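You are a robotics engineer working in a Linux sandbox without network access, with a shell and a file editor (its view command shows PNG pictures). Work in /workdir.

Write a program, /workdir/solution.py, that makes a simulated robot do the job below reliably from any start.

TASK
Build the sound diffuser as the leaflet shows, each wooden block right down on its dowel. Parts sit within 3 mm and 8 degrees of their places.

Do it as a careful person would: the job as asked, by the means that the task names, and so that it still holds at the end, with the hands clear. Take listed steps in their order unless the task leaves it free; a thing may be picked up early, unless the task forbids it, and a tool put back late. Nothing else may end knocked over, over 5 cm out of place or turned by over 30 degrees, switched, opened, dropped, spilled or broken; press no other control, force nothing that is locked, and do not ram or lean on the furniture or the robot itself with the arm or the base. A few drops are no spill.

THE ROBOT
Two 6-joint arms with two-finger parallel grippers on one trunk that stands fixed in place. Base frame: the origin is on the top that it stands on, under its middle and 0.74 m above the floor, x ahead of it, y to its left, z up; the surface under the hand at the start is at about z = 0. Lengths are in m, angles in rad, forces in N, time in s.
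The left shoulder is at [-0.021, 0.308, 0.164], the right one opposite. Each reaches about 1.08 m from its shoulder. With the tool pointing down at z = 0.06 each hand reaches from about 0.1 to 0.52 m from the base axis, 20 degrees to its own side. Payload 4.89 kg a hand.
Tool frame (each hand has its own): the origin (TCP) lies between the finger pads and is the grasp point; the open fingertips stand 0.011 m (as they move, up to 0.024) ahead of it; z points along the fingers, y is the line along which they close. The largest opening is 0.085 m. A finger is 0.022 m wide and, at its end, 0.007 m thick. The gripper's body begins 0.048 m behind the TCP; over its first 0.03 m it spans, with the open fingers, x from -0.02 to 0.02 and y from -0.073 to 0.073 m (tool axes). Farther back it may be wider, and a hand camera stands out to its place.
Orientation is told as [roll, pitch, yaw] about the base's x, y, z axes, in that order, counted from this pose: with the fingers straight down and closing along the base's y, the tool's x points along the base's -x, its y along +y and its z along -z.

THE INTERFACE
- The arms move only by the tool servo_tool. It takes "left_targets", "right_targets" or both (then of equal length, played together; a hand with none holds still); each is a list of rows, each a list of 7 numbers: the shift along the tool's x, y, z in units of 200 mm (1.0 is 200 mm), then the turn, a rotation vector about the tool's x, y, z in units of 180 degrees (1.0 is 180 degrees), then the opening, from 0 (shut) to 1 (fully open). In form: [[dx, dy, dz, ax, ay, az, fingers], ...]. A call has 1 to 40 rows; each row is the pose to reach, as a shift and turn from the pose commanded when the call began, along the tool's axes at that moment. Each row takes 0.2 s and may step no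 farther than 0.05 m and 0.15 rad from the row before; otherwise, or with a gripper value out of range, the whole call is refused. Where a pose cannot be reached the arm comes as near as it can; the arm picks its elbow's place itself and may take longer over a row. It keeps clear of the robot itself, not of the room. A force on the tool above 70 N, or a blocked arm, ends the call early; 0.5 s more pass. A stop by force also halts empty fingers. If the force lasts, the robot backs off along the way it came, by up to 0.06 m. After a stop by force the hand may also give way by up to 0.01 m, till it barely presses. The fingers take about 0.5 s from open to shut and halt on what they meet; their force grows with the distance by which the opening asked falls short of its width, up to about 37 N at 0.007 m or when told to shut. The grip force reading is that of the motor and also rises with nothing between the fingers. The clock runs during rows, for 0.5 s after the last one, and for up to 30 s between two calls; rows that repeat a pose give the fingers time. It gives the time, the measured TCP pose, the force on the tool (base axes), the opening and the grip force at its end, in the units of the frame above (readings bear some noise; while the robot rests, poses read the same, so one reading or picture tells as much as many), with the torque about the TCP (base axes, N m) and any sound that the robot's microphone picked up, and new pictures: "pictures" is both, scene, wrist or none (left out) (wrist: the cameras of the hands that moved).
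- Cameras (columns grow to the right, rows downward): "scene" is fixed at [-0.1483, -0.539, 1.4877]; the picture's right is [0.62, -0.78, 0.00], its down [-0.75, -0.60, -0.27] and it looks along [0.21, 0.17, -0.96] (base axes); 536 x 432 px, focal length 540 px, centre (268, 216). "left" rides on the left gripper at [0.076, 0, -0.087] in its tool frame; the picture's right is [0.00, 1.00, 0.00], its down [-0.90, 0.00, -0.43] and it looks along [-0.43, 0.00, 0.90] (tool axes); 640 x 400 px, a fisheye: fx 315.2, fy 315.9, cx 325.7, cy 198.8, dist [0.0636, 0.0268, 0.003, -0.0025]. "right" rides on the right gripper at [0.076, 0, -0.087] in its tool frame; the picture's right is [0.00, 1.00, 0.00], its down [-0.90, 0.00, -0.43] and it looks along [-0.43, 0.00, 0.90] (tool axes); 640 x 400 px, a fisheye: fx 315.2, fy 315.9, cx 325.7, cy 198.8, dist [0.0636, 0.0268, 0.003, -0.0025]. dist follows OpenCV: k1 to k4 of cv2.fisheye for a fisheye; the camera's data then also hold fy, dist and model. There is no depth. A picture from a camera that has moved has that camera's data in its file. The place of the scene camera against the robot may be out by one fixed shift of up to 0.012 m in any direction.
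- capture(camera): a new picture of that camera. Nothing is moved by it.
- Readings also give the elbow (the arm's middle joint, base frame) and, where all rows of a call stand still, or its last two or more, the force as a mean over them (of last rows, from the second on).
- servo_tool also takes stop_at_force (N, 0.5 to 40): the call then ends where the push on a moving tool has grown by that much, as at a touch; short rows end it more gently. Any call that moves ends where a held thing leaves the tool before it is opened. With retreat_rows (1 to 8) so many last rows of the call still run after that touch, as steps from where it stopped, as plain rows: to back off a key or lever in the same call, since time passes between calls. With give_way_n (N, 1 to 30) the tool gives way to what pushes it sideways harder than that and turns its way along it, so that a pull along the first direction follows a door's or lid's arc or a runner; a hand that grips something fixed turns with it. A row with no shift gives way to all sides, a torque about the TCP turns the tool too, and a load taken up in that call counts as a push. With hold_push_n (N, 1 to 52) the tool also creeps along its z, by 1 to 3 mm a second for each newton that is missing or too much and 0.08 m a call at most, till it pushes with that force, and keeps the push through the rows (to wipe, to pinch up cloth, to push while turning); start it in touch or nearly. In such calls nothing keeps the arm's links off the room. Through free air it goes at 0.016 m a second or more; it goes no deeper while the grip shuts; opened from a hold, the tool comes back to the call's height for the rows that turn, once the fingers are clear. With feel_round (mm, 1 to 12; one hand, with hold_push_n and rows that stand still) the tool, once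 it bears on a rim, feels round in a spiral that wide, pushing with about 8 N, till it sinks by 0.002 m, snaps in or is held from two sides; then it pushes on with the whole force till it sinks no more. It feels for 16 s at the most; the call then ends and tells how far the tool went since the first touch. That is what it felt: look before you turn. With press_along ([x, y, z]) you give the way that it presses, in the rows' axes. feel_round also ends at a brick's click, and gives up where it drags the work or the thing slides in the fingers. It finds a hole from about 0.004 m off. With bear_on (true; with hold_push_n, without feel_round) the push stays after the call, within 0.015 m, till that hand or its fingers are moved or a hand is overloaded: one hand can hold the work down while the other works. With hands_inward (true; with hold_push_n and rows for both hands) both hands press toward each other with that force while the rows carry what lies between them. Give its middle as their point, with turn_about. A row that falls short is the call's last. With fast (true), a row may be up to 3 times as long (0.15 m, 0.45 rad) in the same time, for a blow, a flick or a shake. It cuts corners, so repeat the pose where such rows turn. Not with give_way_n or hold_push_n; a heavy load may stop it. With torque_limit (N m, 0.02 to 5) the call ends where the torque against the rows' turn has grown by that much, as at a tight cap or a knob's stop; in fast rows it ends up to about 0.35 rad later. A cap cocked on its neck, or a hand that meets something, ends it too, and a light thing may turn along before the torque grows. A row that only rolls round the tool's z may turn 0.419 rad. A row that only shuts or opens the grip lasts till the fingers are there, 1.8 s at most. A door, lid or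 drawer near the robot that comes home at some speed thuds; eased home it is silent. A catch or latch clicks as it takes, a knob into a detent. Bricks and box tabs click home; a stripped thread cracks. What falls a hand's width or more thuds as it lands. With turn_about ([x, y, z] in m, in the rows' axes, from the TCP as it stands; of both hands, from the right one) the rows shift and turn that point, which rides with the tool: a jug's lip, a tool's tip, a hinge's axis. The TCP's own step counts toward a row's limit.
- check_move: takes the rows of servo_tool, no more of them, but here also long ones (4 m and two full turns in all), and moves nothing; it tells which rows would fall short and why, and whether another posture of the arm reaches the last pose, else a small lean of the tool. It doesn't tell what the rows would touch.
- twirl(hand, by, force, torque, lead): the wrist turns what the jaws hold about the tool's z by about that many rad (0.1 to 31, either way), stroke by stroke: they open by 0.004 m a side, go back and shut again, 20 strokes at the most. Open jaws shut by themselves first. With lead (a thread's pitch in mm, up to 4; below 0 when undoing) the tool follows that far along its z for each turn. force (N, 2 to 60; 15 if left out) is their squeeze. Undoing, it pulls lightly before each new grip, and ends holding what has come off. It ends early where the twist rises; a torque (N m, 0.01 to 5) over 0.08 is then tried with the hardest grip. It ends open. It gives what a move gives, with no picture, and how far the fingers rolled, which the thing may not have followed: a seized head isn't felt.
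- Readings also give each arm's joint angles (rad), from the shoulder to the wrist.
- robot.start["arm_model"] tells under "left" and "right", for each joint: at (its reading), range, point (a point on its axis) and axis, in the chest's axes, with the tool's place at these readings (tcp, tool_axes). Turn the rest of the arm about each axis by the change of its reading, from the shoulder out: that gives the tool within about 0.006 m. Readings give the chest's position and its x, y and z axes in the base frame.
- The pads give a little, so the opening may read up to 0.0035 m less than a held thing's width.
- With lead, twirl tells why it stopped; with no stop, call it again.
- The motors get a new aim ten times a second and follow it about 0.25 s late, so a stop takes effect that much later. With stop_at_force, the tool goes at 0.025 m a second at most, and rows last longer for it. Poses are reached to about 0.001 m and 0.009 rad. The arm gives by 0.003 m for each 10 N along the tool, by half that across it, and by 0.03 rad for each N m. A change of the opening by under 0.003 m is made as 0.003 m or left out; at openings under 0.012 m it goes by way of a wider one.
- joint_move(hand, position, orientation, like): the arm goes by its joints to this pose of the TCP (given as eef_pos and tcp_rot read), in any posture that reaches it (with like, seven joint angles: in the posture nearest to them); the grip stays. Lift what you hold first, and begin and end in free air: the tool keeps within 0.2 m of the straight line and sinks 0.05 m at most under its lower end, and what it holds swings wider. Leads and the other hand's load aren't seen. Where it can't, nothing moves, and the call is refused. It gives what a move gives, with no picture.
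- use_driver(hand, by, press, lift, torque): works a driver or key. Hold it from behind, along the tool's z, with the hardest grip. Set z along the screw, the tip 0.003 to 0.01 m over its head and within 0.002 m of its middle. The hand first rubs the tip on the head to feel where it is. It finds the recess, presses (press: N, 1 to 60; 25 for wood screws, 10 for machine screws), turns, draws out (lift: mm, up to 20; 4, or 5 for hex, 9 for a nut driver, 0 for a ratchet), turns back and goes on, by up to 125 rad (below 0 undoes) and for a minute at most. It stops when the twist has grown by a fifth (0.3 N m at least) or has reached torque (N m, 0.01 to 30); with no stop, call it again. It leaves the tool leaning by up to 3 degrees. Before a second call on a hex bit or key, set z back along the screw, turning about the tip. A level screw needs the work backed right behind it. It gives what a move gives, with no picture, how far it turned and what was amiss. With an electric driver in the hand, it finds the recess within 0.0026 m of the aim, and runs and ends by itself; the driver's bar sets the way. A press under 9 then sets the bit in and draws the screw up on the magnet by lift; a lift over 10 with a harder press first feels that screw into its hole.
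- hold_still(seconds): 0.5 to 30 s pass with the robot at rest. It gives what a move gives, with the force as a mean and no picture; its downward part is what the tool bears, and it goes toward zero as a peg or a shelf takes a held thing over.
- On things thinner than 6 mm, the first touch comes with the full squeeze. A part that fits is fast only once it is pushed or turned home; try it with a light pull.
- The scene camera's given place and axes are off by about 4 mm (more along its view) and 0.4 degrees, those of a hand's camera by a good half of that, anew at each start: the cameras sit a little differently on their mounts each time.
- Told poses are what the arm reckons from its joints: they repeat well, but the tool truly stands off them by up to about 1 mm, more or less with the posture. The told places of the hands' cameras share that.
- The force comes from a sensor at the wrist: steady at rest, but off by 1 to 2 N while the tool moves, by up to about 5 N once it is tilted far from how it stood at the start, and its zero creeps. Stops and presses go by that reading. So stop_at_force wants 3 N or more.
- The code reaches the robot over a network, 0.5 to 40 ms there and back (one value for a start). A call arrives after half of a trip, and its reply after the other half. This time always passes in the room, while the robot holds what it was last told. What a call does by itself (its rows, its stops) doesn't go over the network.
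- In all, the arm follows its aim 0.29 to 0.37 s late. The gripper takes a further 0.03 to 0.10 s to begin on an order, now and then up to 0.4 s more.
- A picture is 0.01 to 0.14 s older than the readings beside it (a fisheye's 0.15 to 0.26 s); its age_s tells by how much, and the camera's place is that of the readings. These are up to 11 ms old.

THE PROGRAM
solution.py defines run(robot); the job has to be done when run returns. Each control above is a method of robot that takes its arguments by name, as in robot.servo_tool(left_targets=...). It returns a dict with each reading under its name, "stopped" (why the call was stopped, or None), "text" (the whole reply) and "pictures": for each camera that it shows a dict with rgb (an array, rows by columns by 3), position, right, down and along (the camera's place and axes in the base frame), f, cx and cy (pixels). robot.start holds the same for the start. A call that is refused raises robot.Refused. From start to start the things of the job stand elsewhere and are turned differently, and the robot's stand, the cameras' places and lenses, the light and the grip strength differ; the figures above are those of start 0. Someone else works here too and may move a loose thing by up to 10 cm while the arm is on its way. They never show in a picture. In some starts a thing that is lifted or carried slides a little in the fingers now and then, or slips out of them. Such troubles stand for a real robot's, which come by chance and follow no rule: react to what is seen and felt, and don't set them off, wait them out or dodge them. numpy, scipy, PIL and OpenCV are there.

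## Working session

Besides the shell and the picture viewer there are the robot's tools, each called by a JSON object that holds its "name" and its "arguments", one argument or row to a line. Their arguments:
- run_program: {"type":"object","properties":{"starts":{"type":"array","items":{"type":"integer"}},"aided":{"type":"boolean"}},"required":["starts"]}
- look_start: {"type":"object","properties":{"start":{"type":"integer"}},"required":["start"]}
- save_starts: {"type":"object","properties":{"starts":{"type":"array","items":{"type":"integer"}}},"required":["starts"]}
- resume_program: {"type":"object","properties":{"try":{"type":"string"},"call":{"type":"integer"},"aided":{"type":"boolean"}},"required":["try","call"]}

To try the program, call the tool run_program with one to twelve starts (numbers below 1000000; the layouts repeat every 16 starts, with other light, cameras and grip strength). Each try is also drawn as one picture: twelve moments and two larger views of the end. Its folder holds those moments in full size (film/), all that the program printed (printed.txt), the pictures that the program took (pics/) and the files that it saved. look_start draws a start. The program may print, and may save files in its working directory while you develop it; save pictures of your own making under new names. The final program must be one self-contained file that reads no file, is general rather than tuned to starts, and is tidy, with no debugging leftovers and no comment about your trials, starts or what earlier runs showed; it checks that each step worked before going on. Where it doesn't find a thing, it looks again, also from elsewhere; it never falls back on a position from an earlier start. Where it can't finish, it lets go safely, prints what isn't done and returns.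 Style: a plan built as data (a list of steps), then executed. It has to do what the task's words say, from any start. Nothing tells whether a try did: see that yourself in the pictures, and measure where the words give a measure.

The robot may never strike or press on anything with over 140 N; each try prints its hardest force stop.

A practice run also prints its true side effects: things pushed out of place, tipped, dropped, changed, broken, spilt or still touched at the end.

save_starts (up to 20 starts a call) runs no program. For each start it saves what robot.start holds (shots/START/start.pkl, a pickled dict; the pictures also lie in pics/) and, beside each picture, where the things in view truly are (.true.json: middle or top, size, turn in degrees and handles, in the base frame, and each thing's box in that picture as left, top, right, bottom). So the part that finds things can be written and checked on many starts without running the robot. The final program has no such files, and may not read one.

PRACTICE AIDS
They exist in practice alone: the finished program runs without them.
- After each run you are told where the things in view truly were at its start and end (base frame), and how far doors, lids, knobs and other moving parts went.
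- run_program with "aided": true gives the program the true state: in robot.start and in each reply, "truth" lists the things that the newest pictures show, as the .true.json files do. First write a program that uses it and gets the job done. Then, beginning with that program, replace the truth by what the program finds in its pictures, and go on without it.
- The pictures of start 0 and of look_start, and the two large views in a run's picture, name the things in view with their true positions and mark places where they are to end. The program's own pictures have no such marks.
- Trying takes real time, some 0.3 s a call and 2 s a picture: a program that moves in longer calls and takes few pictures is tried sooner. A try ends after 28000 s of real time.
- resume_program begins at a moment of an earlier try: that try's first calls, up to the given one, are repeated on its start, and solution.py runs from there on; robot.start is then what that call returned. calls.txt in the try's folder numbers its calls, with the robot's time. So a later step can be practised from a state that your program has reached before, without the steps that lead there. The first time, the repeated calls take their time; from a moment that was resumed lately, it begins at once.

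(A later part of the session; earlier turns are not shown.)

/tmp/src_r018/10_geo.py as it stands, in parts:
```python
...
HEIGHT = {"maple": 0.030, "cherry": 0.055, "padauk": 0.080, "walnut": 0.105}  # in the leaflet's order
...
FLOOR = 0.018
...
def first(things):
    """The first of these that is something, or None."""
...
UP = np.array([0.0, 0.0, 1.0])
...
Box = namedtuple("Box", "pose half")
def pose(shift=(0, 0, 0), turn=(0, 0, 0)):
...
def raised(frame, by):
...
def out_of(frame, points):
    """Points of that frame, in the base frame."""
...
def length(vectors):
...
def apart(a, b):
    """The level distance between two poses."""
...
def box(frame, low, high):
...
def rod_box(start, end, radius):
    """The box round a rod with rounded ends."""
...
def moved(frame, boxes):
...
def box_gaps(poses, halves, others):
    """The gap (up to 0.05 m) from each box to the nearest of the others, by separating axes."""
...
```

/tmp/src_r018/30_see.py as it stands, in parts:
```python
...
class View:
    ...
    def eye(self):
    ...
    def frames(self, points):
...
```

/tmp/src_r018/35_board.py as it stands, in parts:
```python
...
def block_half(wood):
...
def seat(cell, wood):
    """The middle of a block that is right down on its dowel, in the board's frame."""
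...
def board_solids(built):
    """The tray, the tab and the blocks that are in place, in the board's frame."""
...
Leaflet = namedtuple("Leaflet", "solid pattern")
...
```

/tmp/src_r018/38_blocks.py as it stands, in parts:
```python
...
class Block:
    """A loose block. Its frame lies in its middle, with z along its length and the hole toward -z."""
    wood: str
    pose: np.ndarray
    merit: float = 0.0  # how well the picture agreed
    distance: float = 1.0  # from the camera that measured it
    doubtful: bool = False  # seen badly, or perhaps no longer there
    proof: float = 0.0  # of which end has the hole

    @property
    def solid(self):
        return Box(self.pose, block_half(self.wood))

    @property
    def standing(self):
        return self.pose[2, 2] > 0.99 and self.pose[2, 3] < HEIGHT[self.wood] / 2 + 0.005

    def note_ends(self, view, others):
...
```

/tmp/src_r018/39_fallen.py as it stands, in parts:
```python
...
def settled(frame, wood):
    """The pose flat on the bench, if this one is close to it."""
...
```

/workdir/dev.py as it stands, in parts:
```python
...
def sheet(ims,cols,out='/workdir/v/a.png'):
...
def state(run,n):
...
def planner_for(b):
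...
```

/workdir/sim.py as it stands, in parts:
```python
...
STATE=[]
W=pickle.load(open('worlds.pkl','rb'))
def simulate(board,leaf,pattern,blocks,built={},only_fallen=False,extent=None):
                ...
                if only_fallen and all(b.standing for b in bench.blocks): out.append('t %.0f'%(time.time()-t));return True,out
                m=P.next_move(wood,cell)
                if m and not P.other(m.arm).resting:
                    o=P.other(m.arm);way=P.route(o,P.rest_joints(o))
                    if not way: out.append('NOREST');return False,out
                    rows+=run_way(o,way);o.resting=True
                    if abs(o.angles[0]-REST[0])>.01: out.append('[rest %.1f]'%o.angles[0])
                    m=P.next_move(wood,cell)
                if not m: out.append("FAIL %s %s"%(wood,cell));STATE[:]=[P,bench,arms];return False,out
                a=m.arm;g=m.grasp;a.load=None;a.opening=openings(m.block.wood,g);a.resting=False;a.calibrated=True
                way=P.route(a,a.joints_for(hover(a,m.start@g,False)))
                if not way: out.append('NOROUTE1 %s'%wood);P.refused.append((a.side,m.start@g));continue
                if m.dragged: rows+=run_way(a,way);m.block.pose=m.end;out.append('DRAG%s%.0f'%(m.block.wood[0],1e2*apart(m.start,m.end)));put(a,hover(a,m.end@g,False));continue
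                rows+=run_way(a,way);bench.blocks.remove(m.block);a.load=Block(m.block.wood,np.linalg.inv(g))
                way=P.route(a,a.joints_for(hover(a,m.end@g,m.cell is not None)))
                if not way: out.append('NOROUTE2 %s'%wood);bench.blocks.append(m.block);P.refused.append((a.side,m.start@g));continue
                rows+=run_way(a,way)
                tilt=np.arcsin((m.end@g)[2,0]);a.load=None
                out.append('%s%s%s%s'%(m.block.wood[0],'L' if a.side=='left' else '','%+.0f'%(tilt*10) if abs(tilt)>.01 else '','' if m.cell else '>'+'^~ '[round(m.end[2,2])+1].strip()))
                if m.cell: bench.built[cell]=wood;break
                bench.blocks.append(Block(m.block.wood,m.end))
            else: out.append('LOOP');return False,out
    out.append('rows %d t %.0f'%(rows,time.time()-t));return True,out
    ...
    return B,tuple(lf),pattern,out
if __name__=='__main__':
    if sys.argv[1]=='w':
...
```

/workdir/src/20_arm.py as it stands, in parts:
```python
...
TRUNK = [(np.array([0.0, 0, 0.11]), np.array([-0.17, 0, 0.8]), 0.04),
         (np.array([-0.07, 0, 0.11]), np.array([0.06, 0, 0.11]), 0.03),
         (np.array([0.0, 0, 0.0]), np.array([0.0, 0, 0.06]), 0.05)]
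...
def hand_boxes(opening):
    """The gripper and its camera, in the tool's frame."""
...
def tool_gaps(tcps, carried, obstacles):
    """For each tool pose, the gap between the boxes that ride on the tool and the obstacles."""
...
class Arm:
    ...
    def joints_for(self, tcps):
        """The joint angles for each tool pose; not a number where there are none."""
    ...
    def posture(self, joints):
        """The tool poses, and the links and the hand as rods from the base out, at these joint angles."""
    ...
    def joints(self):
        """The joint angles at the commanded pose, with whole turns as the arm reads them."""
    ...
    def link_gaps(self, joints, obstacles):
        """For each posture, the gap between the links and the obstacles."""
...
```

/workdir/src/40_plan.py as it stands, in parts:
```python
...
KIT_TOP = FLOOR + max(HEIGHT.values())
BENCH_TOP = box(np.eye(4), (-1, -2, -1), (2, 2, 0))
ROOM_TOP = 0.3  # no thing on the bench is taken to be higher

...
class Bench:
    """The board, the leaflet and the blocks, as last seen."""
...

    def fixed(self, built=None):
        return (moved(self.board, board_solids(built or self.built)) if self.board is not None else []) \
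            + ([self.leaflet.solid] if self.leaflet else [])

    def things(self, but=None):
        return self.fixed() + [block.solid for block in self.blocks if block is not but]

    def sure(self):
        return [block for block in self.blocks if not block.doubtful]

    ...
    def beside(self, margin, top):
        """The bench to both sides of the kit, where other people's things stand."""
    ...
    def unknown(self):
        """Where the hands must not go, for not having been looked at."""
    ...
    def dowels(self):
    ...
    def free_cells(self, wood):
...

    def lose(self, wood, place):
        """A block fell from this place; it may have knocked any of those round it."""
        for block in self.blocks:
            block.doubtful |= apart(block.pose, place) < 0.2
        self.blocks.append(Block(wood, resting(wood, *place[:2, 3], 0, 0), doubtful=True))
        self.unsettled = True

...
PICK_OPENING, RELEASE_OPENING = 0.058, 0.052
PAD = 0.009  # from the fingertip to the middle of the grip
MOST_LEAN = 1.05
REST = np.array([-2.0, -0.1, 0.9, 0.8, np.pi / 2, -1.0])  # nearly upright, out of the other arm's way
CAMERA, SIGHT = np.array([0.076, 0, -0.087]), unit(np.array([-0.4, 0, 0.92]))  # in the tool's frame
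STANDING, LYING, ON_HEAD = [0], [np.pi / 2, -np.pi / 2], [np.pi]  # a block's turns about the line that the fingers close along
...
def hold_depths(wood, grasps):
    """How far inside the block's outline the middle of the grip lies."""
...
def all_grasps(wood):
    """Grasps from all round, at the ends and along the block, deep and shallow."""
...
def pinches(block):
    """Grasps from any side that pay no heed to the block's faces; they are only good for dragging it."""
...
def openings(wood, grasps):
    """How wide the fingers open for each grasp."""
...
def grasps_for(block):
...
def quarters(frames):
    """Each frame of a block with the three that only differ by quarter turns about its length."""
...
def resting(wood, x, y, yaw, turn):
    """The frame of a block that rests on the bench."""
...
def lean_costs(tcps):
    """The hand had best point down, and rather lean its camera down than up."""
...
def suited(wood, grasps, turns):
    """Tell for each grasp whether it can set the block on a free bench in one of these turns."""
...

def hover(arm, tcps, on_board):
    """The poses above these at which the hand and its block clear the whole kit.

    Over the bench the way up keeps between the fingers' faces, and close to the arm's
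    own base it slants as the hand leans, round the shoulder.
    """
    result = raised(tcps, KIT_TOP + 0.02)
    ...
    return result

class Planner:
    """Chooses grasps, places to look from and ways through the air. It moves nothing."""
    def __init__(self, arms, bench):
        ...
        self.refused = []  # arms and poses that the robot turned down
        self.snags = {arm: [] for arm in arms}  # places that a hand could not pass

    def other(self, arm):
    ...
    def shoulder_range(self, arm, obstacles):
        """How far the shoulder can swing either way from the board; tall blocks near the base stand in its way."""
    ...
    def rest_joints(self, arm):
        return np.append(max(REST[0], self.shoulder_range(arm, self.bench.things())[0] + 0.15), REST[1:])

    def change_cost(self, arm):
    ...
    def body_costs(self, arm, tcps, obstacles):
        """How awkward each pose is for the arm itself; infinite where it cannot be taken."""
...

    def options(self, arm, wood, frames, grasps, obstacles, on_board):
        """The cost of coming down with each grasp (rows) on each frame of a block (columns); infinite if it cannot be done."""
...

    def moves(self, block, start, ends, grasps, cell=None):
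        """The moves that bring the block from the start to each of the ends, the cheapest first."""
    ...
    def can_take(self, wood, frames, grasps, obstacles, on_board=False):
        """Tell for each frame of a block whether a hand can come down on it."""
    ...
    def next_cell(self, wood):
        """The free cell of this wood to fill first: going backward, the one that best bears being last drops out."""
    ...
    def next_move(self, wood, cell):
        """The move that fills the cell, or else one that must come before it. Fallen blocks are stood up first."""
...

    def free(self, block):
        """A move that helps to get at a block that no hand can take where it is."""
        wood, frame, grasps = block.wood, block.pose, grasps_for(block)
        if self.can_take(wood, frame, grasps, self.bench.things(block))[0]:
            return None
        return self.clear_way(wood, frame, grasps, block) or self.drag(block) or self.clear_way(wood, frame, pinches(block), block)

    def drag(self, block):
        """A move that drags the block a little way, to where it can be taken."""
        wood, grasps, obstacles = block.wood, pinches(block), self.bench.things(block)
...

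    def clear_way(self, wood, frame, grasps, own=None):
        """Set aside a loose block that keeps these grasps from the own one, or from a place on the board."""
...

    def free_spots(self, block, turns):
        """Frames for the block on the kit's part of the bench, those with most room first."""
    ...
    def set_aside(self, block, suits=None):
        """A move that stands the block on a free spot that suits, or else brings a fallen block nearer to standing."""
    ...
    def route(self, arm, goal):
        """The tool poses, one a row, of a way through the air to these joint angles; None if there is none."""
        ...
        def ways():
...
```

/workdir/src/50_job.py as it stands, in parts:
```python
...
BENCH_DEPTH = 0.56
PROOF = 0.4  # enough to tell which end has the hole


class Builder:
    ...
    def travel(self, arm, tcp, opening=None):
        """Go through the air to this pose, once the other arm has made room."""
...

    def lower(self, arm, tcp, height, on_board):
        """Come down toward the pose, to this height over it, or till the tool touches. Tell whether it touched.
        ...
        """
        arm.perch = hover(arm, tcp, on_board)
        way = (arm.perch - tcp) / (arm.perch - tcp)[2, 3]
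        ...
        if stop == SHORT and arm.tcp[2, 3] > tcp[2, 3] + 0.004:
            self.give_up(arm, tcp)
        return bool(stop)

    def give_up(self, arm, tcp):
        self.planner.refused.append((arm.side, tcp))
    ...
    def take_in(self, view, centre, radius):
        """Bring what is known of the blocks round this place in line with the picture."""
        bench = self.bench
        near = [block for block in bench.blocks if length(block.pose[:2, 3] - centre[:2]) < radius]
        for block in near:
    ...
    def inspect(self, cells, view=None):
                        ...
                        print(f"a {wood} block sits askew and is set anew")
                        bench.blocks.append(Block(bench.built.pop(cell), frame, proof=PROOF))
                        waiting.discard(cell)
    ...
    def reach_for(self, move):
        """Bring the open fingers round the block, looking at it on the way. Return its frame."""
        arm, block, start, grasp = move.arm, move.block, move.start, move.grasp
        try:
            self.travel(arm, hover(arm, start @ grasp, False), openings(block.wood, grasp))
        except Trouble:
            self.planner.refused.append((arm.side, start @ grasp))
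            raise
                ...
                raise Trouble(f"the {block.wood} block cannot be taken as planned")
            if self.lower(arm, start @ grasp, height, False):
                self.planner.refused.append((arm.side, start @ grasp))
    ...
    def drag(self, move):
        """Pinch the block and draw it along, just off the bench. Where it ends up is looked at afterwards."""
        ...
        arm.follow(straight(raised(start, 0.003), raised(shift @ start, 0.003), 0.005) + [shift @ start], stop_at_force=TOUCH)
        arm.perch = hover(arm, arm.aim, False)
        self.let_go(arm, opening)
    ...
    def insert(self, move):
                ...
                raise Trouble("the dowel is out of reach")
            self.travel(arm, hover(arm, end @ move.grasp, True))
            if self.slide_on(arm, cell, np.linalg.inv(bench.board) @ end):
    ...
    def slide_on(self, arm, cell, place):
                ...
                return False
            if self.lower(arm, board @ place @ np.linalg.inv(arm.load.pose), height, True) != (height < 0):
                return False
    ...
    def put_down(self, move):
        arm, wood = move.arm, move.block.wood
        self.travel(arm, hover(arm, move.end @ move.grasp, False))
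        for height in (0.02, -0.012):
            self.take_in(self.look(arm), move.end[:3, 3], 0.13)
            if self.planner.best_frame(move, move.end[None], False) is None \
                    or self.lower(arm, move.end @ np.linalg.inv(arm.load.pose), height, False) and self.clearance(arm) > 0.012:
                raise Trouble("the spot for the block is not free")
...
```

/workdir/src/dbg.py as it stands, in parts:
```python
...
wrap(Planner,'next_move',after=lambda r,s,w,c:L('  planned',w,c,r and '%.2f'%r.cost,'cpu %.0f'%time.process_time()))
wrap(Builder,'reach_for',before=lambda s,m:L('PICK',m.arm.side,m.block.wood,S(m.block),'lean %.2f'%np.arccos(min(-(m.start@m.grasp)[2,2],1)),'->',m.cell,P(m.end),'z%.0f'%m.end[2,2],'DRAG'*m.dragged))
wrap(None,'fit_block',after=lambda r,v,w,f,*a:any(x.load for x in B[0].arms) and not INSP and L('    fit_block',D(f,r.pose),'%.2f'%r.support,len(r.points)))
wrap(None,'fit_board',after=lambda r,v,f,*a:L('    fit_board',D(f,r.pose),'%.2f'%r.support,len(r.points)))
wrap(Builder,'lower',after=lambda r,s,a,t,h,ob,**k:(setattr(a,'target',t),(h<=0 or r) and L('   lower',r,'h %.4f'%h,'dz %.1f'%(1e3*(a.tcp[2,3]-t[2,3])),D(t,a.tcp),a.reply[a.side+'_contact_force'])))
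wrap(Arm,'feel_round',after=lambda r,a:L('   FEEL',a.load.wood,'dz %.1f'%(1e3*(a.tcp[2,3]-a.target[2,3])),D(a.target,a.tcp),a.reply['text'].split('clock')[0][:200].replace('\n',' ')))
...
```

```bash
cd /workdir; rm -rf /tmp/src_r020; cp -r src /tmp/src_r020; cat > sub.py <<'E'
def sub(f,a,b,n=1):
    s=open(f).read();assert s.count(a)==n,(f,a,s.count(a));open(f,'w').write(s.replace(a,b))
def between(f,a,b,new):
    s=open(f).read();assert s.count(a)==1,(a,s.count(a));i=s.index(a);j=s.index(b,i);open(f,'w').write(s[:i]+new+s[j:])
E
python3 - <<'E'
from sub import *
f='src/38_blocks.py'
sub(f,'''    proof: float = 0.0  # of which end has the hole
''','''    proof: float = 0.0  # of which end has the hole
    cell: tuple = None  # of a built block that has to come off again
''')
f='src/40_plan.py'
between(f,"    def fixed(self, built=None):","    def sure(self):",'''    def fixed(self, built=None):
        return (moved(self.board, board_solids(self.built if built is None else built)) if self.board is not None else []) \\
            + ([self.leaflet.solid] if self.leaflet else [])

    def things(self, but=None):
        return self.fixed({cell: wood for cell, wood in self.built.items() if not but or cell != but.cell}) \\
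            + [block.solid for block in self.blocks if block is not but]

''')
sub(f,'''    def lose(self, wood, place):
''','''    def loosen(self, block):
        """Count a built block as loose again."""
        del self.built[block.cell]
        self.blocks.append(block)
        block.cell, block.proof = None, PROOF

    def lose(self, wood, place):
''')
sub(f,'''ROOM_TOP = 0.3''','''PROOF = 0.4  # enough to tell which end has the hole
ROOM_TOP = 0.3''')
sub(f,'''MOST_LEAN = 1.05
''','''MOST_LEAN = 1.05
SLANTS = (0, 0.05, -0.05, 0.1, -0.1)
''')
between(f,"def hover(arm, tcps, on_board):","class Planner:",'''def hover(tcps, slant=0.0):
    """The poses above these at which the hand and its block clear the whole kit.

    The way up keeps between the fingers' faces, and ends so far to the side as the slant says.
    """
    result = raised(tcps, KIT_TOP + 0.02)
    across, rise = tcps[..., :2, 1], np.clip(tcps[..., 2:3, 1], -0.75, 0.75)
    result[..., :2, 3] += slant * across[..., ::-1] * [1, -1] - (KIT_TOP + 0.02) * across * rise / (1 - rise ** 2)
    return result


''')
sub(f,'''        self.snags =''','''        self.coming = {}  # the cell that is filled next, with its wood
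        self.snags =''')
sub(f,'''        return np.append(max(REST[0], self.shoulder_range(arm, self.bench.things())[0] + 0.15), REST[1:])
''','''        """The posture to rest in, on the board's side of any block that stands, or is about to, in the shoulder's way."""
        obstacles = self.bench.things() + self.bench.fixed(self.coming)
        return np.append(max(REST[0], self.shoulder_range(arm, obstacles)[0] + 0.15), REST[1:])
''')
between(f,"    def options(self, arm, wood, frames, grasps, obstacles, on_board):","    def moves(self, block, start",'''    def way_costs(self, arm, wood, tcps, grasps, slant, hand, obstacles):
        """How awkward the way up from each pose is, with the block held in each grasp; infinite where it is barred."""
        rises, worst = hover(tcps, slant) - tcps, np.zeros(len(tcps))
        for share in (1, 0.25, 0.5, 0.75, 0.08) + (0.03,) * bool(slant):
            alive = np.isfinite(worst)
            poses, solid = tcps[alive] + share * rises[alive], Box(np.eye(4), block_half(wood) - 0.004 * (share < 0.1))
            gaps = tool_gaps(poses @ np.linalg.inv(grasps[alive]), [solid], obstacles if share > 0.05 else self.bench.dowels())
            free = np.minimum(gaps + 0.002, tool_gaps(poses, hand, obstacles)) > 0
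            worst[alive] = np.where(free, np.maximum(worst[alive], self.body_costs(arm, poses, obstacles)), np.inf)
        return worst + 2 * abs(slant)

    def approaches(self, arm, wood, frames, grasps, obstacles, on_board):
        """The cost and the slant of coming down with each grasp (rows) on each frame of a block (columns)."""
        tcps, held = (frames @ grasps[:, None]).reshape(-1, 4, 4), grasps.repeat(len(frames), axis=0)
        hand = hand_boxes(RELEASE_OPENING if on_board else openings(wood, grasps).max(initial=PICK_OPENING))
        costs = lean_costs(tcps) + 30 * np.maximum(0.011 - hold_depths(wood, held), 0)
        alive = np.isfinite(costs)
        gaps = tool_gaps(tcps[alive], hand, obstacles + [BENCH_TOP] + self.bench.unknown() + self.bench.dowels() * (not on_board))
        costs[alive] += np.where(gaps > 0.0025, 30 * np.maximum(0.012 - gaps, 0), np.inf)
        (strains, ways), slants = np.full((2, len(tcps)), np.inf), np.zeros(len(tcps))
        strains[np.isfinite(costs)] = self.body_costs(arm, tcps[np.isfinite(costs)], obstacles)
        for slant in SLANTS[:1 if on_board else None]:
            poor = np.nonzero(ways > strains + 0.1 + 2 * abs(slant))[0]
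            if len(poor):
                tried = self.way_costs(arm, wood, tcps[poor], held[poor], slant, hand, obstacles)
                slants[poor[tried < ways[poor]]], ways[poor] = slant, np.minimum(tried, ways[poor])
        alive = np.isfinite(ways)
        bulk = tool_gaps(tcps[alive], hand[:3], obstacles + [BENCH_TOP])
        strays = tool_gaps(tcps[alive], hand, self.bench.beside(0.07, KIT_TOP))
        costs[alive] += 25 * np.maximum(0.02 - bulk, 0) + np.clip(-30 * strays, 0, 1.5)
        return np.reshape([costs + np.maximum(strains, ways), slants], (2, len(grasps), len(frames)))

    def options(self, *arguments):
        """The costs of the approaches; infinite where there is none."""
        return self.approaches(*arguments)[0]

    def slant(self, move, frame):
        return self.approaches(move.arm, move.block.wood, frame[None], move.grasp[None], self.bench.things(move.block), False)[1, 0, 0]

    def best_frame(self, move, frames, on_board):
        """The frame for the block that suits the move's arm and grasp best, or None."""
        costs = self.options(move.arm, move.block.wood, frames, move.grasp[None], self.bench.things(move.block), on_board)[0]
        return frames[costs.argmin()] if np.isfinite(costs).any() else None

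''')
sub(f,'''        bench = self.bench
        fallen = sorted(''','''        bench, self.coming = self.bench, {cell: wood}
        for arm in self.arms:
            arm.resting &= arm.joints()[0] > self.rest_joints(arm)[0] - 0.2
        fallen = sorted(''')
between(f,"    def free(self, block):","    def drag(self, block):",'''    def free(self, block):
        """A move that helps to get at a block that no hand can take where it is."""
        wood, frame, grasps = block.wood, block.pose, grasps_for(block)
        if self.can_take(wood, frame, grasps, self.bench.things(block))[0]:
            return None
        return self.clear_way(wood, frame, grasps, block) or self.drag(block) or self.clear_way(wood, frame, pinches(block), block) \\
            or self.clear_way(wood, frame, grasps, block, self.bench.built)

''')
between(f,"    def clear_way(self, wood, frame, grasps, own=None):","    def free_spots(",'''    def clear_way(self, wood, frame, grasps, own=None, cells=()):
        """Set aside a block that keeps these grasps from the own one, or from a place on the board.

        Besides the loose blocks, only those on these cells may be moved.
        """
        bench = self.bench
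        blocks = [Block(bench.built[cell], bench.board @ seat(cell, bench.built[cell]), cell=cell) for cell in cells] \\
            + sorted((block for block in bench.sure() if block is not own), key=lambda block: -apart(block.pose, frame))
        staying, hindrances = bench.fixed({cell: bench.built[cell] for cell in bench.built if cell not in cells}), []
        if not self.can_take(wood, frame, grasps, staying, not own)[0]:
            return None
        for block in blocks:
            if self.can_take(wood, frame, grasps, staying + [block.solid], not own)[0]:
                staying.append(block.solid)
            else:
                hindrances.insert(0, block)
        return first(self.set_aside(block, lambda spot: self.can_take(wood, frame, grasps, staying + [Box(spot, block.solid.half)], not own)[0]
                                    and apart(spot, frame) > 0.12) for block in hindrances)

''')
f='src/50_job.py'
sub(f,"PROOF = 0.4  # enough to tell which end has the hole\n","")
sub(f,"def lower(self, arm, tcp, height, on_board):","def lower(self, arm, tcp, height, slant=0.0):")
sub(f,"arm.perch = hover(arm, tcp, on_board)","arm.perch = hover(tcp, slant)")
sub(f,"bench.blocks.append(Block(bench.built.pop(cell), frame, proof=PROOF))","bench.loosen(Block(wood, frame, cell=cell))")
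sub(f,'''        arm, block, start, grasp = move.arm, move.block, move.start, move.grasp
        try:
            self.travel(arm, hover(arm, start @ grasp, False), openings(block.wood, grasp))
''','''        arm, block, start, grasp = move.arm, move.block, move.start, move.grasp
        slant = self.planner.slant(move, start)
        try:
            self.travel(arm, hover(start @ grasp, slant), openings(block.wood, grasp))
''')
sub(f,'''                self.give_up(arm, tcp)
        for height in (GRIP''','''                self.give_up(arm, tcp)
        if block.cell:
            self.bench.loosen(block)
        for height in (GRIP''')
sub(f,"self.lower(arm, start @ grasp, height, False)","self.lower(arm, start @ grasp, height, slant)")
sub(f,"arm.perch = hover(arm, arm.aim, False)","arm.perch = hover(arm.aim, self.planner.slant(move, move.end))")
sub(f,"self.travel(arm, hover(arm, end @ move.grasp, True))","self.travel(arm, hover(end @ move.grasp))")
sub(f,"height, True) != (height < 0)","height) != (height < 0)")
sub(f,'''        arm, wood = move.arm, move.block.wood
        self.travel(arm, hover(arm, move.end @ move.grasp, False))
''','''        arm, wood, slant = move.arm, move.block.wood, self.planner.slant(move, move.end)
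        self.travel(arm, hover(move.end @ move.grasp, slant))
''')
sub(f,"np.linalg.inv(arm.load.pose), height, False)","np.linalg.inv(arm.load.pose), height, slant)")
sub('src/dbg.py',"lambda r,s,a,t,h,ob,**k:","lambda r,s,a,t,h,*o,**k:")
sub('src/dbg.py',"'DRAG'*m.dragged)","'DRAG'*m.dragged,'UNBUILD'*bool(m.block.cell),'slant',s.planner.slant(m,m.start))")
E
cat > sim2.py <<'E'
exec(open('dev.py').read())
W=pickle.load(open('worlds.pkl','rb'));STATE=[]
BASES=[rod_box(np.array([.06,y,0]),np.array([.06,y,.1]),.075) for y in(-.42,.42)]+[rod_box(*x) for x in TRUNK]
def put(a,T):
    q=a.joints_for(T);a.aim=a.tcp=T;a.angles=q+2*np.pi*np.round((a.angles-q)/(2*np.pi))
def run_way(a,way):
    for T in way: put(a,T)
def land(P,r,w,c0,spread,turns):
    bench=P.bench
    while True:
        c=c0+r.normal(size=2)*spread;spread+=.002
        q=resting(w,*c,r.uniform(-3.14,3.14),r.choice(turns)*np.pi/2)
        if -.03<c[0]<.56 and box_gaps(q[None],block_half(w)[None],bench.things()+BASES)[0]>0 and min(a.link_gaps(a.joints()[None],[Box(q,block_half(w))])[0] for a in P.arms)>0: break
    bench.blocks.append(Block(w,q));return '(%s%s %.2f %.2f)'%(w[0],'^~ '[round(q[2,2])+1].strip(),*c)
def settle_on(bench,r,w,c):
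    """crude physics: sink a block from above"""
    floor=[box(bench.board,(-.1135,-.0925,0),(.1135,.0925,FLOOR))]+[box(bench.board,(s*.1075,-.0925,0),(s*.1135,.0925,.025)) for s in(-1,1)]+[box(bench.board,(-.1135,s*.0865,0),(.1135,s*.0925,.025)) for s in(-1,1)]
    obs=floor+bench.things()[1:]+bench.dowels()+[BENCH_TOP]+BASES;h=np.tile(block_half(w),(60,1))
    q=pose((*c,.2),Rotation.random(random_state=r.integers(1<<30)).as_rotvec())
    for k in range(160):
        s=.006*(.3+.7*r.random())*(1 if k<110 else .25)
        Q=np.tile(q,(60,1,1));Q[:,:3,3]+=r.normal(size=(60,3))*s*[.4,.4,.6]*r.random((60,1))-[0,0,s*.3];Q[:,:3,:3]=Rotation.from_rotvec(r.normal(size=(60,3))*s*15*r.random((60,1))).as_matrix()@q[:3,:3]
        z=np.where(box_gaps(Q,h,obs)>-.0005,Q[:,2,3]+.3*length(Q[:,:2,3]-q[:2,3]),9)
        if z.min()<q[2,3]: q=Q[z.argmin()]
    q=settled(q,w);bench.blocks.append(Block(w,q));return '(%s@ %.2f %.2f %.3f z%.2f)'%(w[0],*q[:3,3],q[2,2])
def setup(seed,r):
    board,leaf,pattern,blocks=W[seed%16]
    board=board@pose((*r.normal(size=2)*.001,0),(0,0,r.normal()*.005))
    bench=Bench();bench.board=board;bench.leaflet=Leaflet(Box(*leaf),pattern);bench.blocks=[Block(w,p@pose((*r.normal(size=2)*.001,0),(0,0,r.normal()*.02))) for w,p in blocks]
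    bench.extent=[p[:2,3] for w,p in blocks]
    return planner_for(bench)
def save(P,name):
    b=P.bench;pickle.dump((b.board,tuple(b.leaflet.solid),b.leaflet.pattern,b.built,[(x.wood,x.pose) for x in b.blocks],b.extent,[(a.angles,a.resting) for a in P.arms],P.refused),open(name,'wb'))
def load(name):
    b=Bench();b.board,leaf,pat,b.built,bl,b.extent,arms,ref=pickle.load(open(name,'rb'));b.leaflet=Leaflet(Box(*leaf),pat);b.blocks=[Block(*x) for x in bl]
    P=planner_for(b)
    for a,(q,rs) in zip(P.arms,arms): a.angles=q;a.aim=a.tcp=a.posture(q)[0];a.resting=rs
    return P
def play(P,r,slip=0,someone=-1,until=20,board_drops=.25,snap=None):
    bench,arms=P.bench,P.arms;out=[];t=time.time()
    for count in range(len(bench.built)+1,until+1):
        if snap: save(P,snap%(count-1))
        for _ in range(30):
            if len(bench.built)>=count: break
            wood=first(w for w in HEIGHT if bench.free_cells(w));cell=P.next_cell(wood)
            m=P.next_move(wood,cell)
            if not m: out.append("FAIL %s %s"%(wood,cell));return False,out
            o=P.other(m.arm)
            if not o.resting:
                way=P.route(o,P.rest_joints(o))
                if not way: out.append('NOREST');return False,out
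                run_way(o,way);o.resting=True
                if abs(o.angles[0]-REST[0])>.01: out.append('[%s rest %.1f]'%(o.side[0],o.angles[0]))
                continue
            a=m.arm;g=m.grasp;a.load=None;a.opening=openings(m.block.wood,g);s0=P.slant(m,m.start)
            way=P.route(a,a.joints_for(hover(m.start@g,s0)))
            if not way: out.append('NR1'+a.side[0]);P.refused.append((a.side,m.start@g));continue
            a.resting=False;run_way(a,way);someone-=1
            if m.block.cell: out.append('UNBUILD');bench.loosen(m.block)
            if someone==0 and m.block.standing: bench.blocks.remove(m.block);out.append('MOVED'+land(P,r,m.block.wood,m.block.pose[:2,3],.05,[0]));continue
            if m.dragged: put(a,hover(m.end@g,P.slant(m,m.end)));m.block.pose=m.end;out.append('DRAG%s%.0f'%(m.block.wood[0],1e2*apart(m.start,m.end)));continue
            bench.blocks.remove(m.block);a.load=Block(m.block.wood,np.linalg.inv(g))
            way=P.route(a,a.joints_for(hover(m.end@g,0 if m.cell else P.slant(m,m.end))))
            if not way: out.append('NR2'+a.side[0]);a.load=None;bench.blocks.append(m.block);P.refused.append((a.side,m.start@g));continue
            a.load=None
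            if r.random()<slip:
                if m.cell and r.random()<board_drops: run_way(a,way);out.append('SLIP'+settle_on(bench,r,m.block.wood,m.end[:2,3]+r.normal(size=2)*.03));continue
                run_way(a,way[:0 if r.random()<.5 else r.integers(len(way))]);out.append('SLIP'+land(P,r,m.block.wood,a.aim[:2,3],.055,[0,1,1,1,1,2]));continue
            run_way(a,way)
            out.append('%s%s%s%s'%(m.block.wood[0],'L' if a.side=='left' else '','/' if s0 else '','' if m.cell else '>'+'^~ '[round(m.end[2,2])+1].strip()))
            if m.cell: bench.built[cell]=wood
            else: bench.blocks.append(Block(m.block.wood,m.end))
        else: out.append('LOOP');return False,out
    for a in arms:
        if not a.resting and until==20:
            way=P.route(a,P.rest_joints(a))
            if not way: out.append('NOREST end');return False,out
            run_way(a,way);a.resting=True
    out.append('t %.0f'%(time.time()-t));return True,out
if __name__=='__main__':
    mode=sys.argv[1]
    for s in eval(sys.argv[2]):
        r=np.random.default_rng(s if isinstance(s,int) else 0);pre=''
        if mode=='nominal': P=setup(s,r);ok,out=play(P,r,snap='snaps/%d_%%d.pkl'%s)
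        if mode=='slips': P=setup(s,r);ok,out=play(P,r,.15,r.integers(25))
        if mode=='resume': P=load('fails/%s.pkl'%s);ok,out=play(P,r,until=len(P.bench.built)+1)
        if mode in('board','bench'):
            k=r.integers(20);P=load('snaps/%d_%d.pkl'%(s%16,k));b=P.bench;wood=first(w for w in HEIGHT if b.free_cells(w));cell=P.next_cell(wood)
            x=r.choice([x for x in b.blocks if x.wood==wood]);b.blocks.remove(x);c=(b.board@seat(cell,wood))[:2,3]
            pre=settle_on(b,r,wood,c+r.normal(size=2)*.03) if mode=='board' else land(P,r,wood,x.pose[:2,3]+(c-x.pose[:2,3])*r.random()**3,.055,[1,1,1,1,2])
            save(P,'/tmp/cur%d.pkl'%(s%2));ok,out=play(P,r,until=k+1)
            if not ok: P=load('/tmp/cur%d.pkl'%(s%2))
        if not ok and mode!='resume': save(P,'fails/%s%d.pkl'%(mode,s))
        print(s,'L%d'%(s%16) if isinstance(s,int) else '','ok' if ok else 'BAD',pre,' '.join(out),flush=True)
E
cat > par.sh <<'E'
#!/bin/bash
# par.sh mode lo hi
export OMP_NUM_THREADS=1
python3 sim2.py $1 "range($2,$3,2)" > s2a 2>&1 & python3 sim2.py $1 "range($2+1,$3,2)" > s2b 2>&1; wait; cat s2a s2b | sort -n > out_$1
E
chmod +x par.sh; mkdir -p snaps; cat > t45.py <<'E'
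src=open('sim2.py').read();exec(src[:src.rindex("if __name__")])
for run,n in (('020_start53',48),('020_start56',55)):
    v,b,P=state(run,n);save(P,'fails/%s.pkl'%run);print(play(P,np.random.default_rng(0),until=len(b.built)+1))
E
python3 t45.py; OMP_NUM_THREADS=1 python3 sim2.py resume "[24,28,40,90,29,37,55,71,83]" | cut -c1-300
```

```text
(True, ['m/>', 'm', 't 3'])
(True, ['UNBUILD', 'mL>', 'm>~', 'm>', 'm', 'm', 't 22'])
24 L8 ok  UNBUILD p> w>~ w> p w t 17
28 L12 ok  UNBUILD p> p/> p [r rest 0.1] pL/> pL/ t 20
40 L8 BAD  FAIL maple (0, 0)
90 L10 ok  UNBUILD p> w> p w t 13
29 L13 ok  UNBUILD m> c/>~ c> m c t 16
37 L5 BAD  w/>~ w>~ w>~ w>~ w>~ w>~ w>~ w>~ w>~ w>~ w>~ w>~ w>~ w>~ w>~ w>~ w>~ w>~ w>~ w>~ w>~ w>~ w>~ w>~ w>~ w>~ w>~ w>~ w>~ w>~ LOOP
55 L7 BAD  FAIL maple (3, 1)
71 L7 ok  UNBUILD c> p/>~ p/> c p t 16
83 L3 ok  UNBUILD p> w> p w t 13
```

```bash
cd /workdir; timeout 575 ./par.sh nominal 0 16; cat s2a s2b | sort -n | cut -c1-200
```

```text
0 L0 ok  m m m m m c c c c c p p p p p w w w w w t 45
1 L1 ok  m m m m c/> m> m c c c c cL pL p p p p w w w w w t 72
2 L2 ok  m m m p> m p/> p> m c c/ c c c p p p p p w w w w/ w t 65
3 L3 ok  m m m m/ DRAGm8 m c c c c c p/ p p p p> w> p w w w> w w w t 53
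4 L4 ok  m m m m mL c c c c c p p p/ p p w w w w w t 55
5 L5 ok  m m m m m c c/ c c c p p p p p w w w w w/ t 45
6 L6 ok  m m m mL m c c c c c/ p p p p p w w w w w t 62
7 L7 ok  m m m m m c c c/ c c p p p p p w w w w w t 56
8 L8 ok  m m m m m c c c c c p p p p p w w w w w t 50
9 L9 ok  m/ m mL mL m> m c c c c c p p p p p w w w w w t 64
10 L10 ok  m m m c> m m c c c c c> c p p p p p> p w w w w w t 63
11 L11 ok  m m m m c> p> m c c c c c p p p p w> p w w w w/ [r rest -0.1] wL/> wL t 78
12 L12 ok  m m m m/ p> m> m c c/ c c c p p p [r rest 0.1] pL pL> pL wL wL wL w w/ t 76
13 L13 ok  m m m m m c c c c c p p p p p w w w w w t 49
14 L14 ok  m m m mL pL> mL cL cL cL cL c p p p p p w w w w w t 101
15 L15 ok  m m m m m c c c c c p p p p p w w w w w t 63
```

```bash
cd /workdir; python3 - <<'E'
from sub import *
sub('src/40_plan.py',"tool_gaps(poses, hand, obstacles)) > 0\n","tool_gaps(poses, hand, obstacles)) > 0.006 * bool(slant) * (share > 0.1)\n")
E
./par.sh board 0 200; grep -c " ok " out_board; grep -v " ok " out_board | cut -c1-200
```

```text
Still running in the background as job /tmp/bash_jobs.1000/7d29003e9dd1 (pid 4414).
```

```bash
cd /workdir; cat s2a s2b | wc -l; cat s2a s2b | grep -v " ok " | cut -c1-200; cat s2a s2b | grep " ok " | cut -c1-120 | tail -40
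```

```text
100
10 L10 BAD (w@ 0.30 -0.63 0.054 z0.82) FAIL walnut (3, 0)
26 L10 BAD (w@ 0.11 -0.48 0.187 z-0.00) FAIL walnut (0, 1)
15 L15 BAD (w@ 0.26 -0.51 0.142 z-0.25) w/>~ w>~ w>~ w>~ w>~ w>~ w>~ w>~ w>~ w>~ w>~ w>~ w>~ w>~ w>~ w>~ w>~ w>~ w>~ w>~ w>~ w>~ w>~ w>~ w>~ w>~ w>~ w>~ w>~ w>~ LOOP
67 L3 BAD (w@ 0.25 -0.53 0.050 z0.48) w> UNBUILD p> UNBUILD p> p UNBUILD p> p UNBUILD p> p UNBUILD p> p UNBUILD p> p UNBUILD p> p UNBUILD p> p UNBUILD p> p UNBUILD p> p UNBUILD p> p UNBUILD p> p UNBUI
75 L11 BAD (p@ 0.28 -0.41 0.063 z-0.35) FAIL padauk (1, 0)
85 L5 BAD (p@ 0.17 -0.38 0.040 z1.00) UNBUILD c> FAIL cherry (3, 3)
93 L13 BAD (w@ 0.19 -0.42 0.027 z-0.00) FAIL walnut (3, 0)
99 L3 BAD (w@ 0.23 -0.27 0.025 z0.00) FAIL walnut (0, 1)
9 L9 ok (c@ 0.25 -0.37 0.054 z0.51) c> c t 11
11 L11 ok (m@ 0.27 -0.23 0.043 z-0.96) m>~ mL> mL t 10
13 L13 ok (w@ 0.20 -0.29 0.047 z-0.59) w>~ w> w t 6
17 L1 ok (p@ 0.35 -0.19 0.045 z-0.28) p>~ pL> pL t 7
19 L3 ok (p@ 0.37 -0.49 0.044 z0.07) p>~ p> p t 7
21 L5 ok (c@ 0.42 -0.40 0.026 z0.00) c t 8
23 L7 ok (m@ 0.38 -0.16 0.043 z-0.75) m>~ mL> mL t 14
25 L9 ok (p@ 0.39 -0.24 0.061 z-0.48) p>~ p> p t 15
27 L11 ok (m@ 0.41 -0.24 0.028 z-0.00) w> w> m/> m t 34
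29 L13 ok (w@ 0.33 -0.49 0.084 z-0.77) w>~ w> w t 4
31 L15 ok (p@ 0.37 -0.30 0.045 z-0.28) p>~ pL> p t 17
33 L1 ok (w@ 0.37 -0.07 0.044 z0.50) w> w t 5
35 L3 ok (m@ 0.25 -0.28 0.044 z0.03) p> m>~ m> m t 22
37 L5 ok (m@ 0.20 -0.53 0.028 z-0.76) m>~ m> m t 6
39 L7 ok (w@ 0.25 -0.24 0.109 z0.29) w> w t 7
41 L9 ok (p@ 0.30 -0.30 0.080 z-0.13) UNBUILD p> p>~ p> p p t 29
43 L11 ok (p@ 0.35 -0.24 0.066 z0.33) p> p t 11
45 L13 ok (w@ 0.28 -0.48 0.105 z-0.26) w/>~ w> w t 6
47 L15 ok (m@ 0.34 -0.57 0.015 z1.00) m t 4
49 L1 ok (m@ 0.39 -0.02 0.024 z-0.73) m>~ m> m t 15
51 L3 ok (c@ 0.28 -0.31 0.053 z-0.20) c>~ cL> cL t 11
53 L5 ok (w@ 0.30 -0.48 0.093 z-0.01) w> w t 5
55 L7 ok (w@ 0.15 -0.26 0.020 z-0.00) wL>~ wL> wL t 7
57 L9 ok (m@ 0.36 -0.35 0.042 z0.93) m> m t 12
59 L11 ok (w@ 0.42 -0.29 0.059 z0.91) w> w t 13
61 L13 ok (c@ 0.27 -0.50 0.049 z0.00) c>~ c> c t 7
63 L15 ok (c@ 0.30 -0.47 0.068 z0.00) c>~ c> c t 3
65 L1 ok (m@ 0.27 -0.09 0.042 z-0.86) m>~ m> m t 7
69 L5 ok (m@ 0.32 -0.30 0.043 z0.13) p> m>~ m> m t 22
71 L7 ok (w@ 0.21 -0.25 0.064 z0.67) w/>~ w> w t 7
73 L9 ok (w@ 0.34 -0.27 0.100 z0.51) UNBUILD w> w/> w w t 42
77 L13 ok (m@ 0.32 -0.40 0.041 z-0.87) m>~ m> m t 9
79 L15 ok (m@ 0.27 -0.37 0.041 z0.81) m> m t 5
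81 L1 ok (m@ 0.23 -0.02 0.041 z0.84) m> m t 10
83 L3 ok (p@ 0.20 -0.36 0.079 z0.85) p> w> p t 6
87 L7 ok (p@ 0.31 -0.24 0.081 z-0.38) p>~ p> p t 10
89 L9 ok (w@ 0.30 -0.19 0.045 z0.54) w>~ w> w t 9
91 L11 ok (p@ 0.21 -0.33 0.093 z0.00) p>~ p> w> p t 13
95 L15 ok (c@ 0.24 -0.44 0.054 z-0.90) c>~ c> c t 7
97 L1 ok (m@ 0.28 -0.06 0.040 z-0.87) m>~ m> m t 10
```

```bash
cd /workdir; cat > plot.py <<'E'
src=open('sim2.py').read();exec(src[:src.rindex("if __name__")])
COL=dict(maple=(240,220,160),cherry=(220,140,70),padauk=(200,60,50),walnut=(110,80,70))
def plot(P,title='',S=600):
    b=P.bench;im=Image.new('RGB',(520,400),'white');d=ImageDraw.Draw(im);y0=b.board[1,3]
    uv=lambda p:(260-(p[1]-y0+.1)*S,370-p[0]*S)
    def hull(B,col,out='black'):
        pts=np.array([uv(out_of(B.pose,np.array(s)*B.half)) for s in product((-1,1),repeat=3)],np.float32);d.polygon([tuple(p[0]) for p in cv2.convexHull(pts)],fill=col,outline=out)
    hull(b.leaflet.solid,(230,230,255));hull(b.fixed({})[0],(170,170,170))
    for c,r in (((.06,-.42),.075),((.06,.42),.075),((0,0),.05)): u,v=uv(c);d.ellipse((u-r*S,v-r*S,u+r*S,v+r*S),fill=(120,160,220))
    for c,w in b.built.items(): hull(Box(b.board@seat(c,w),block_half(w)),COL[w])
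    for x in sorted(b.blocks,key=lambda x:x.pose[2,3]):
        hull(x.solid,COL[x.wood],'black' if x.standing else 'lime')
        if not x.standing: u,v=uv(out_of(x.pose,UP*x.solid.half[2]));d.ellipse((u-2,v-2,u+2,v+2),fill='lime')
    d.text((4,4),title,fill='black');return im
if __name__=='__main__': sheet([plot(load('fails/%s.pkl'%n),n) for n in sys.argv[1:]],3)
E
python3 plot.py board10 board26 board15 board67 board75 board85 board93 board99 40
```

```text
(no output)
```

View /workdir/v/a.png

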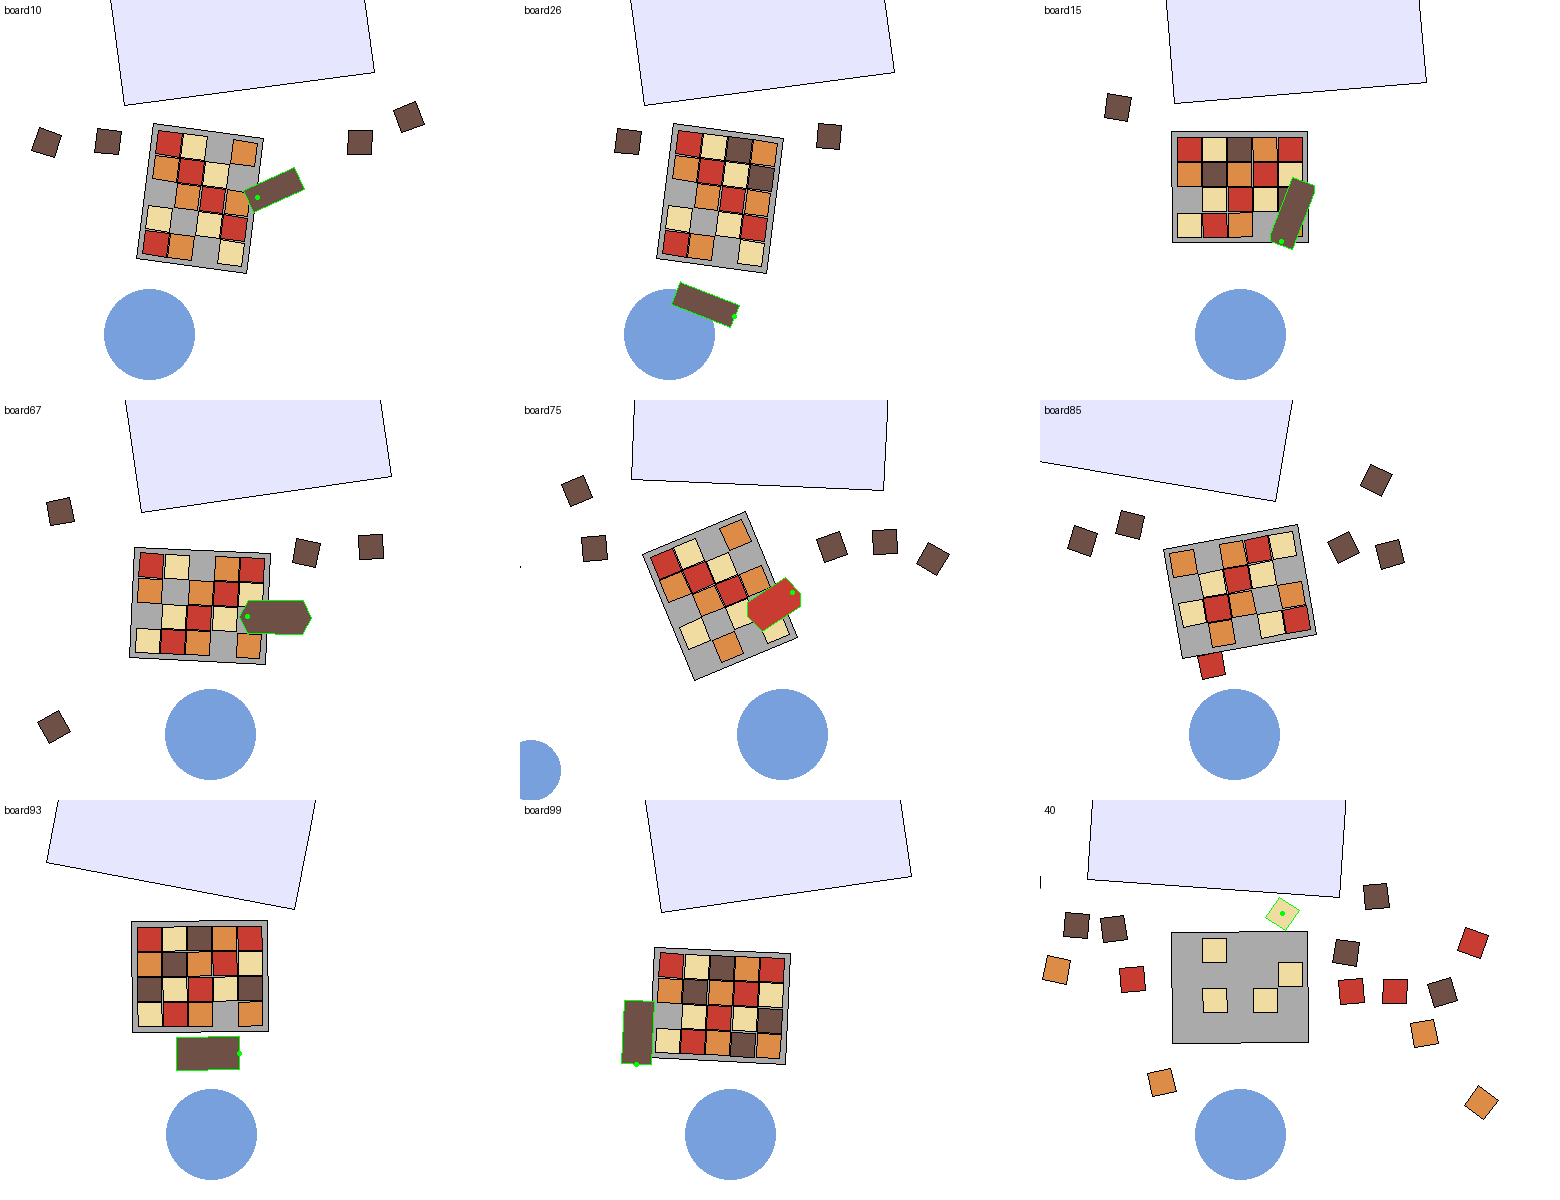

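```bash
cd /workdir; cat s2a s2b | wc -l; cat s2a s2b | grep -v " ok " | cut -c1-120 | tail -n +9; cat > t46.py <<'E'
src=open('sim2.py').read();exec(src[:src.rindex("if __name__")])
for n in sys.argv[1:]:
    P=load('fails/%s.pkl'%n);b=P.bench;x=[x for x in b.blocks if not x.standing][0];G=all_grasps(x.wood);obs=b.things(x)
    print(n,x.pose[:3,3],x.pose[2,:3],'range',P.shoulder_range(P.arms[0],b.things()),P.shoulder_range(P.arms[0],obs))
    tcps=(quarters(x.pose)@G[:,None]).reshape(-1,4,4);hand=hand_boxes(PICK_OPENING)
    l=np.isfinite(lean_costs(tcps));ok=l&(tool_gaps(tcps,hand,obs+b.dowels()+[BENCH_TOP])>.0025);print(' lean',l.sum(),'hand',ok.sum())
    for a in P.arms:
        bc=np.isfinite(P.body_costs(a,tcps[ok],obs));c=P.options(a,x.wood,quarters(x.pose),G,obs,False)
        print(' ',a.side,'body',bc.sum(),'way',np.isfinite(c).sum(),[np.isfinite(c[suited(x.wood,G,t)]).sum() for t in (STANDING,LYING,ON_HEAD)],[len(P.moves(x,x.pose,P.free_spots(x,t),G[suited(x.wood,G,t)])) for t in (STANDING,LYING,ON_HEAD)])
    m=P.set_aside(x)
    if m: print('  ->',m.arm.side,m.end[:3,3],m.end[2,2])
E
python3 t46.py board10 board15 board67 board75 37 40
```

```text
100
board10 [ 0.2997 -0.6277  0.0541] [ 0.5699 -0.0021  0.8217] range [-1.0472  3.1416] [-1.0472  3.1416]
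 lean 376 hand 129
  right body 6 way 6 [np.int64(0), np.int64(6), np.int64(0)] [0, 0, 0]
  left body 0 way 0 [np.int64(0), np.int64(0), np.int64(0)] [0, 0, 0]
board15 [ 0.261  -0.506   0.1423] [-0.9638 -0.0951 -0.2491] range [-0.8477  3.1416] [-0.8477  3.1416]
 lean 334 hand 334
  right body 52 way 52 [np.int64(0), np.int64(34), np.int64(52)] [0, 16, 170]
  left body 0 way 0 [np.int64(0), np.int64(0), np.int64(0)] [0, 16, 170]
  -> right [ 0.3075 -0.6668  0.02  ] 2.2204460492503136e-16
board67 [ 0.2543 -0.5277  0.0496] [-0.6415  0.5955  0.4835] range [-0.5984  3.1416] [-0.5984  3.1416]
 lean 466 hand 34
  right body 0 way 0 [np.int64(0), np.int64(0), np.int64(0)] [0, 0, 0]
  left body 0 way 0 [np.int64(0), np.int64(0), np.int64(0)] [0, 0, 0]
board75 [ 0.2756 -0.4055  0.0631] [-0.4405  0.8251 -0.3538] range [-3.1416  3.1416] (-3.141592653589793, 3.141592653589793)
 lean 220 hand 0
  right body 0 way 0 [np.int64(0), np.int64(0), np.int64(0)] [0, 0, 0]
  left body 0 way 0 [np.int64(0), np.int64(0), np.int64(0)] [0, 0, 0]
37 [ 0.4292 -0.7481  0.02  ] [-1.  0.  0.] range [-0.6483  3.1416] [-0.6483  3.1416]
 lean 334 hand 322
  right body 4 way 4 [np.int64(0), np.int64(4), np.int64(4)] [0, 24, 139]
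  left body 0 way 0 [np.int64(0), np.int64(0), np.int64(0)] [0, 24, 139]
  -> right [ 0.4753 -0.7473  0.02  ] 2.2204460492503136e-16
40 [ 0.4271 -0.4903  0.015 ] [-0.  0. -1.] range (-3.141592653589793, 3.141592653589793) (-3.141592653589793, 3.141592653589793)
 lean 324 hand 0
  right body 0 way 0 [np.int64(0), np.int64(0), np.int64(0)] [0, 0, 0]
  left body 0 way 0 [np.int64(0), np.int64(0), np.int64(0)] [0, 0, 0]
```

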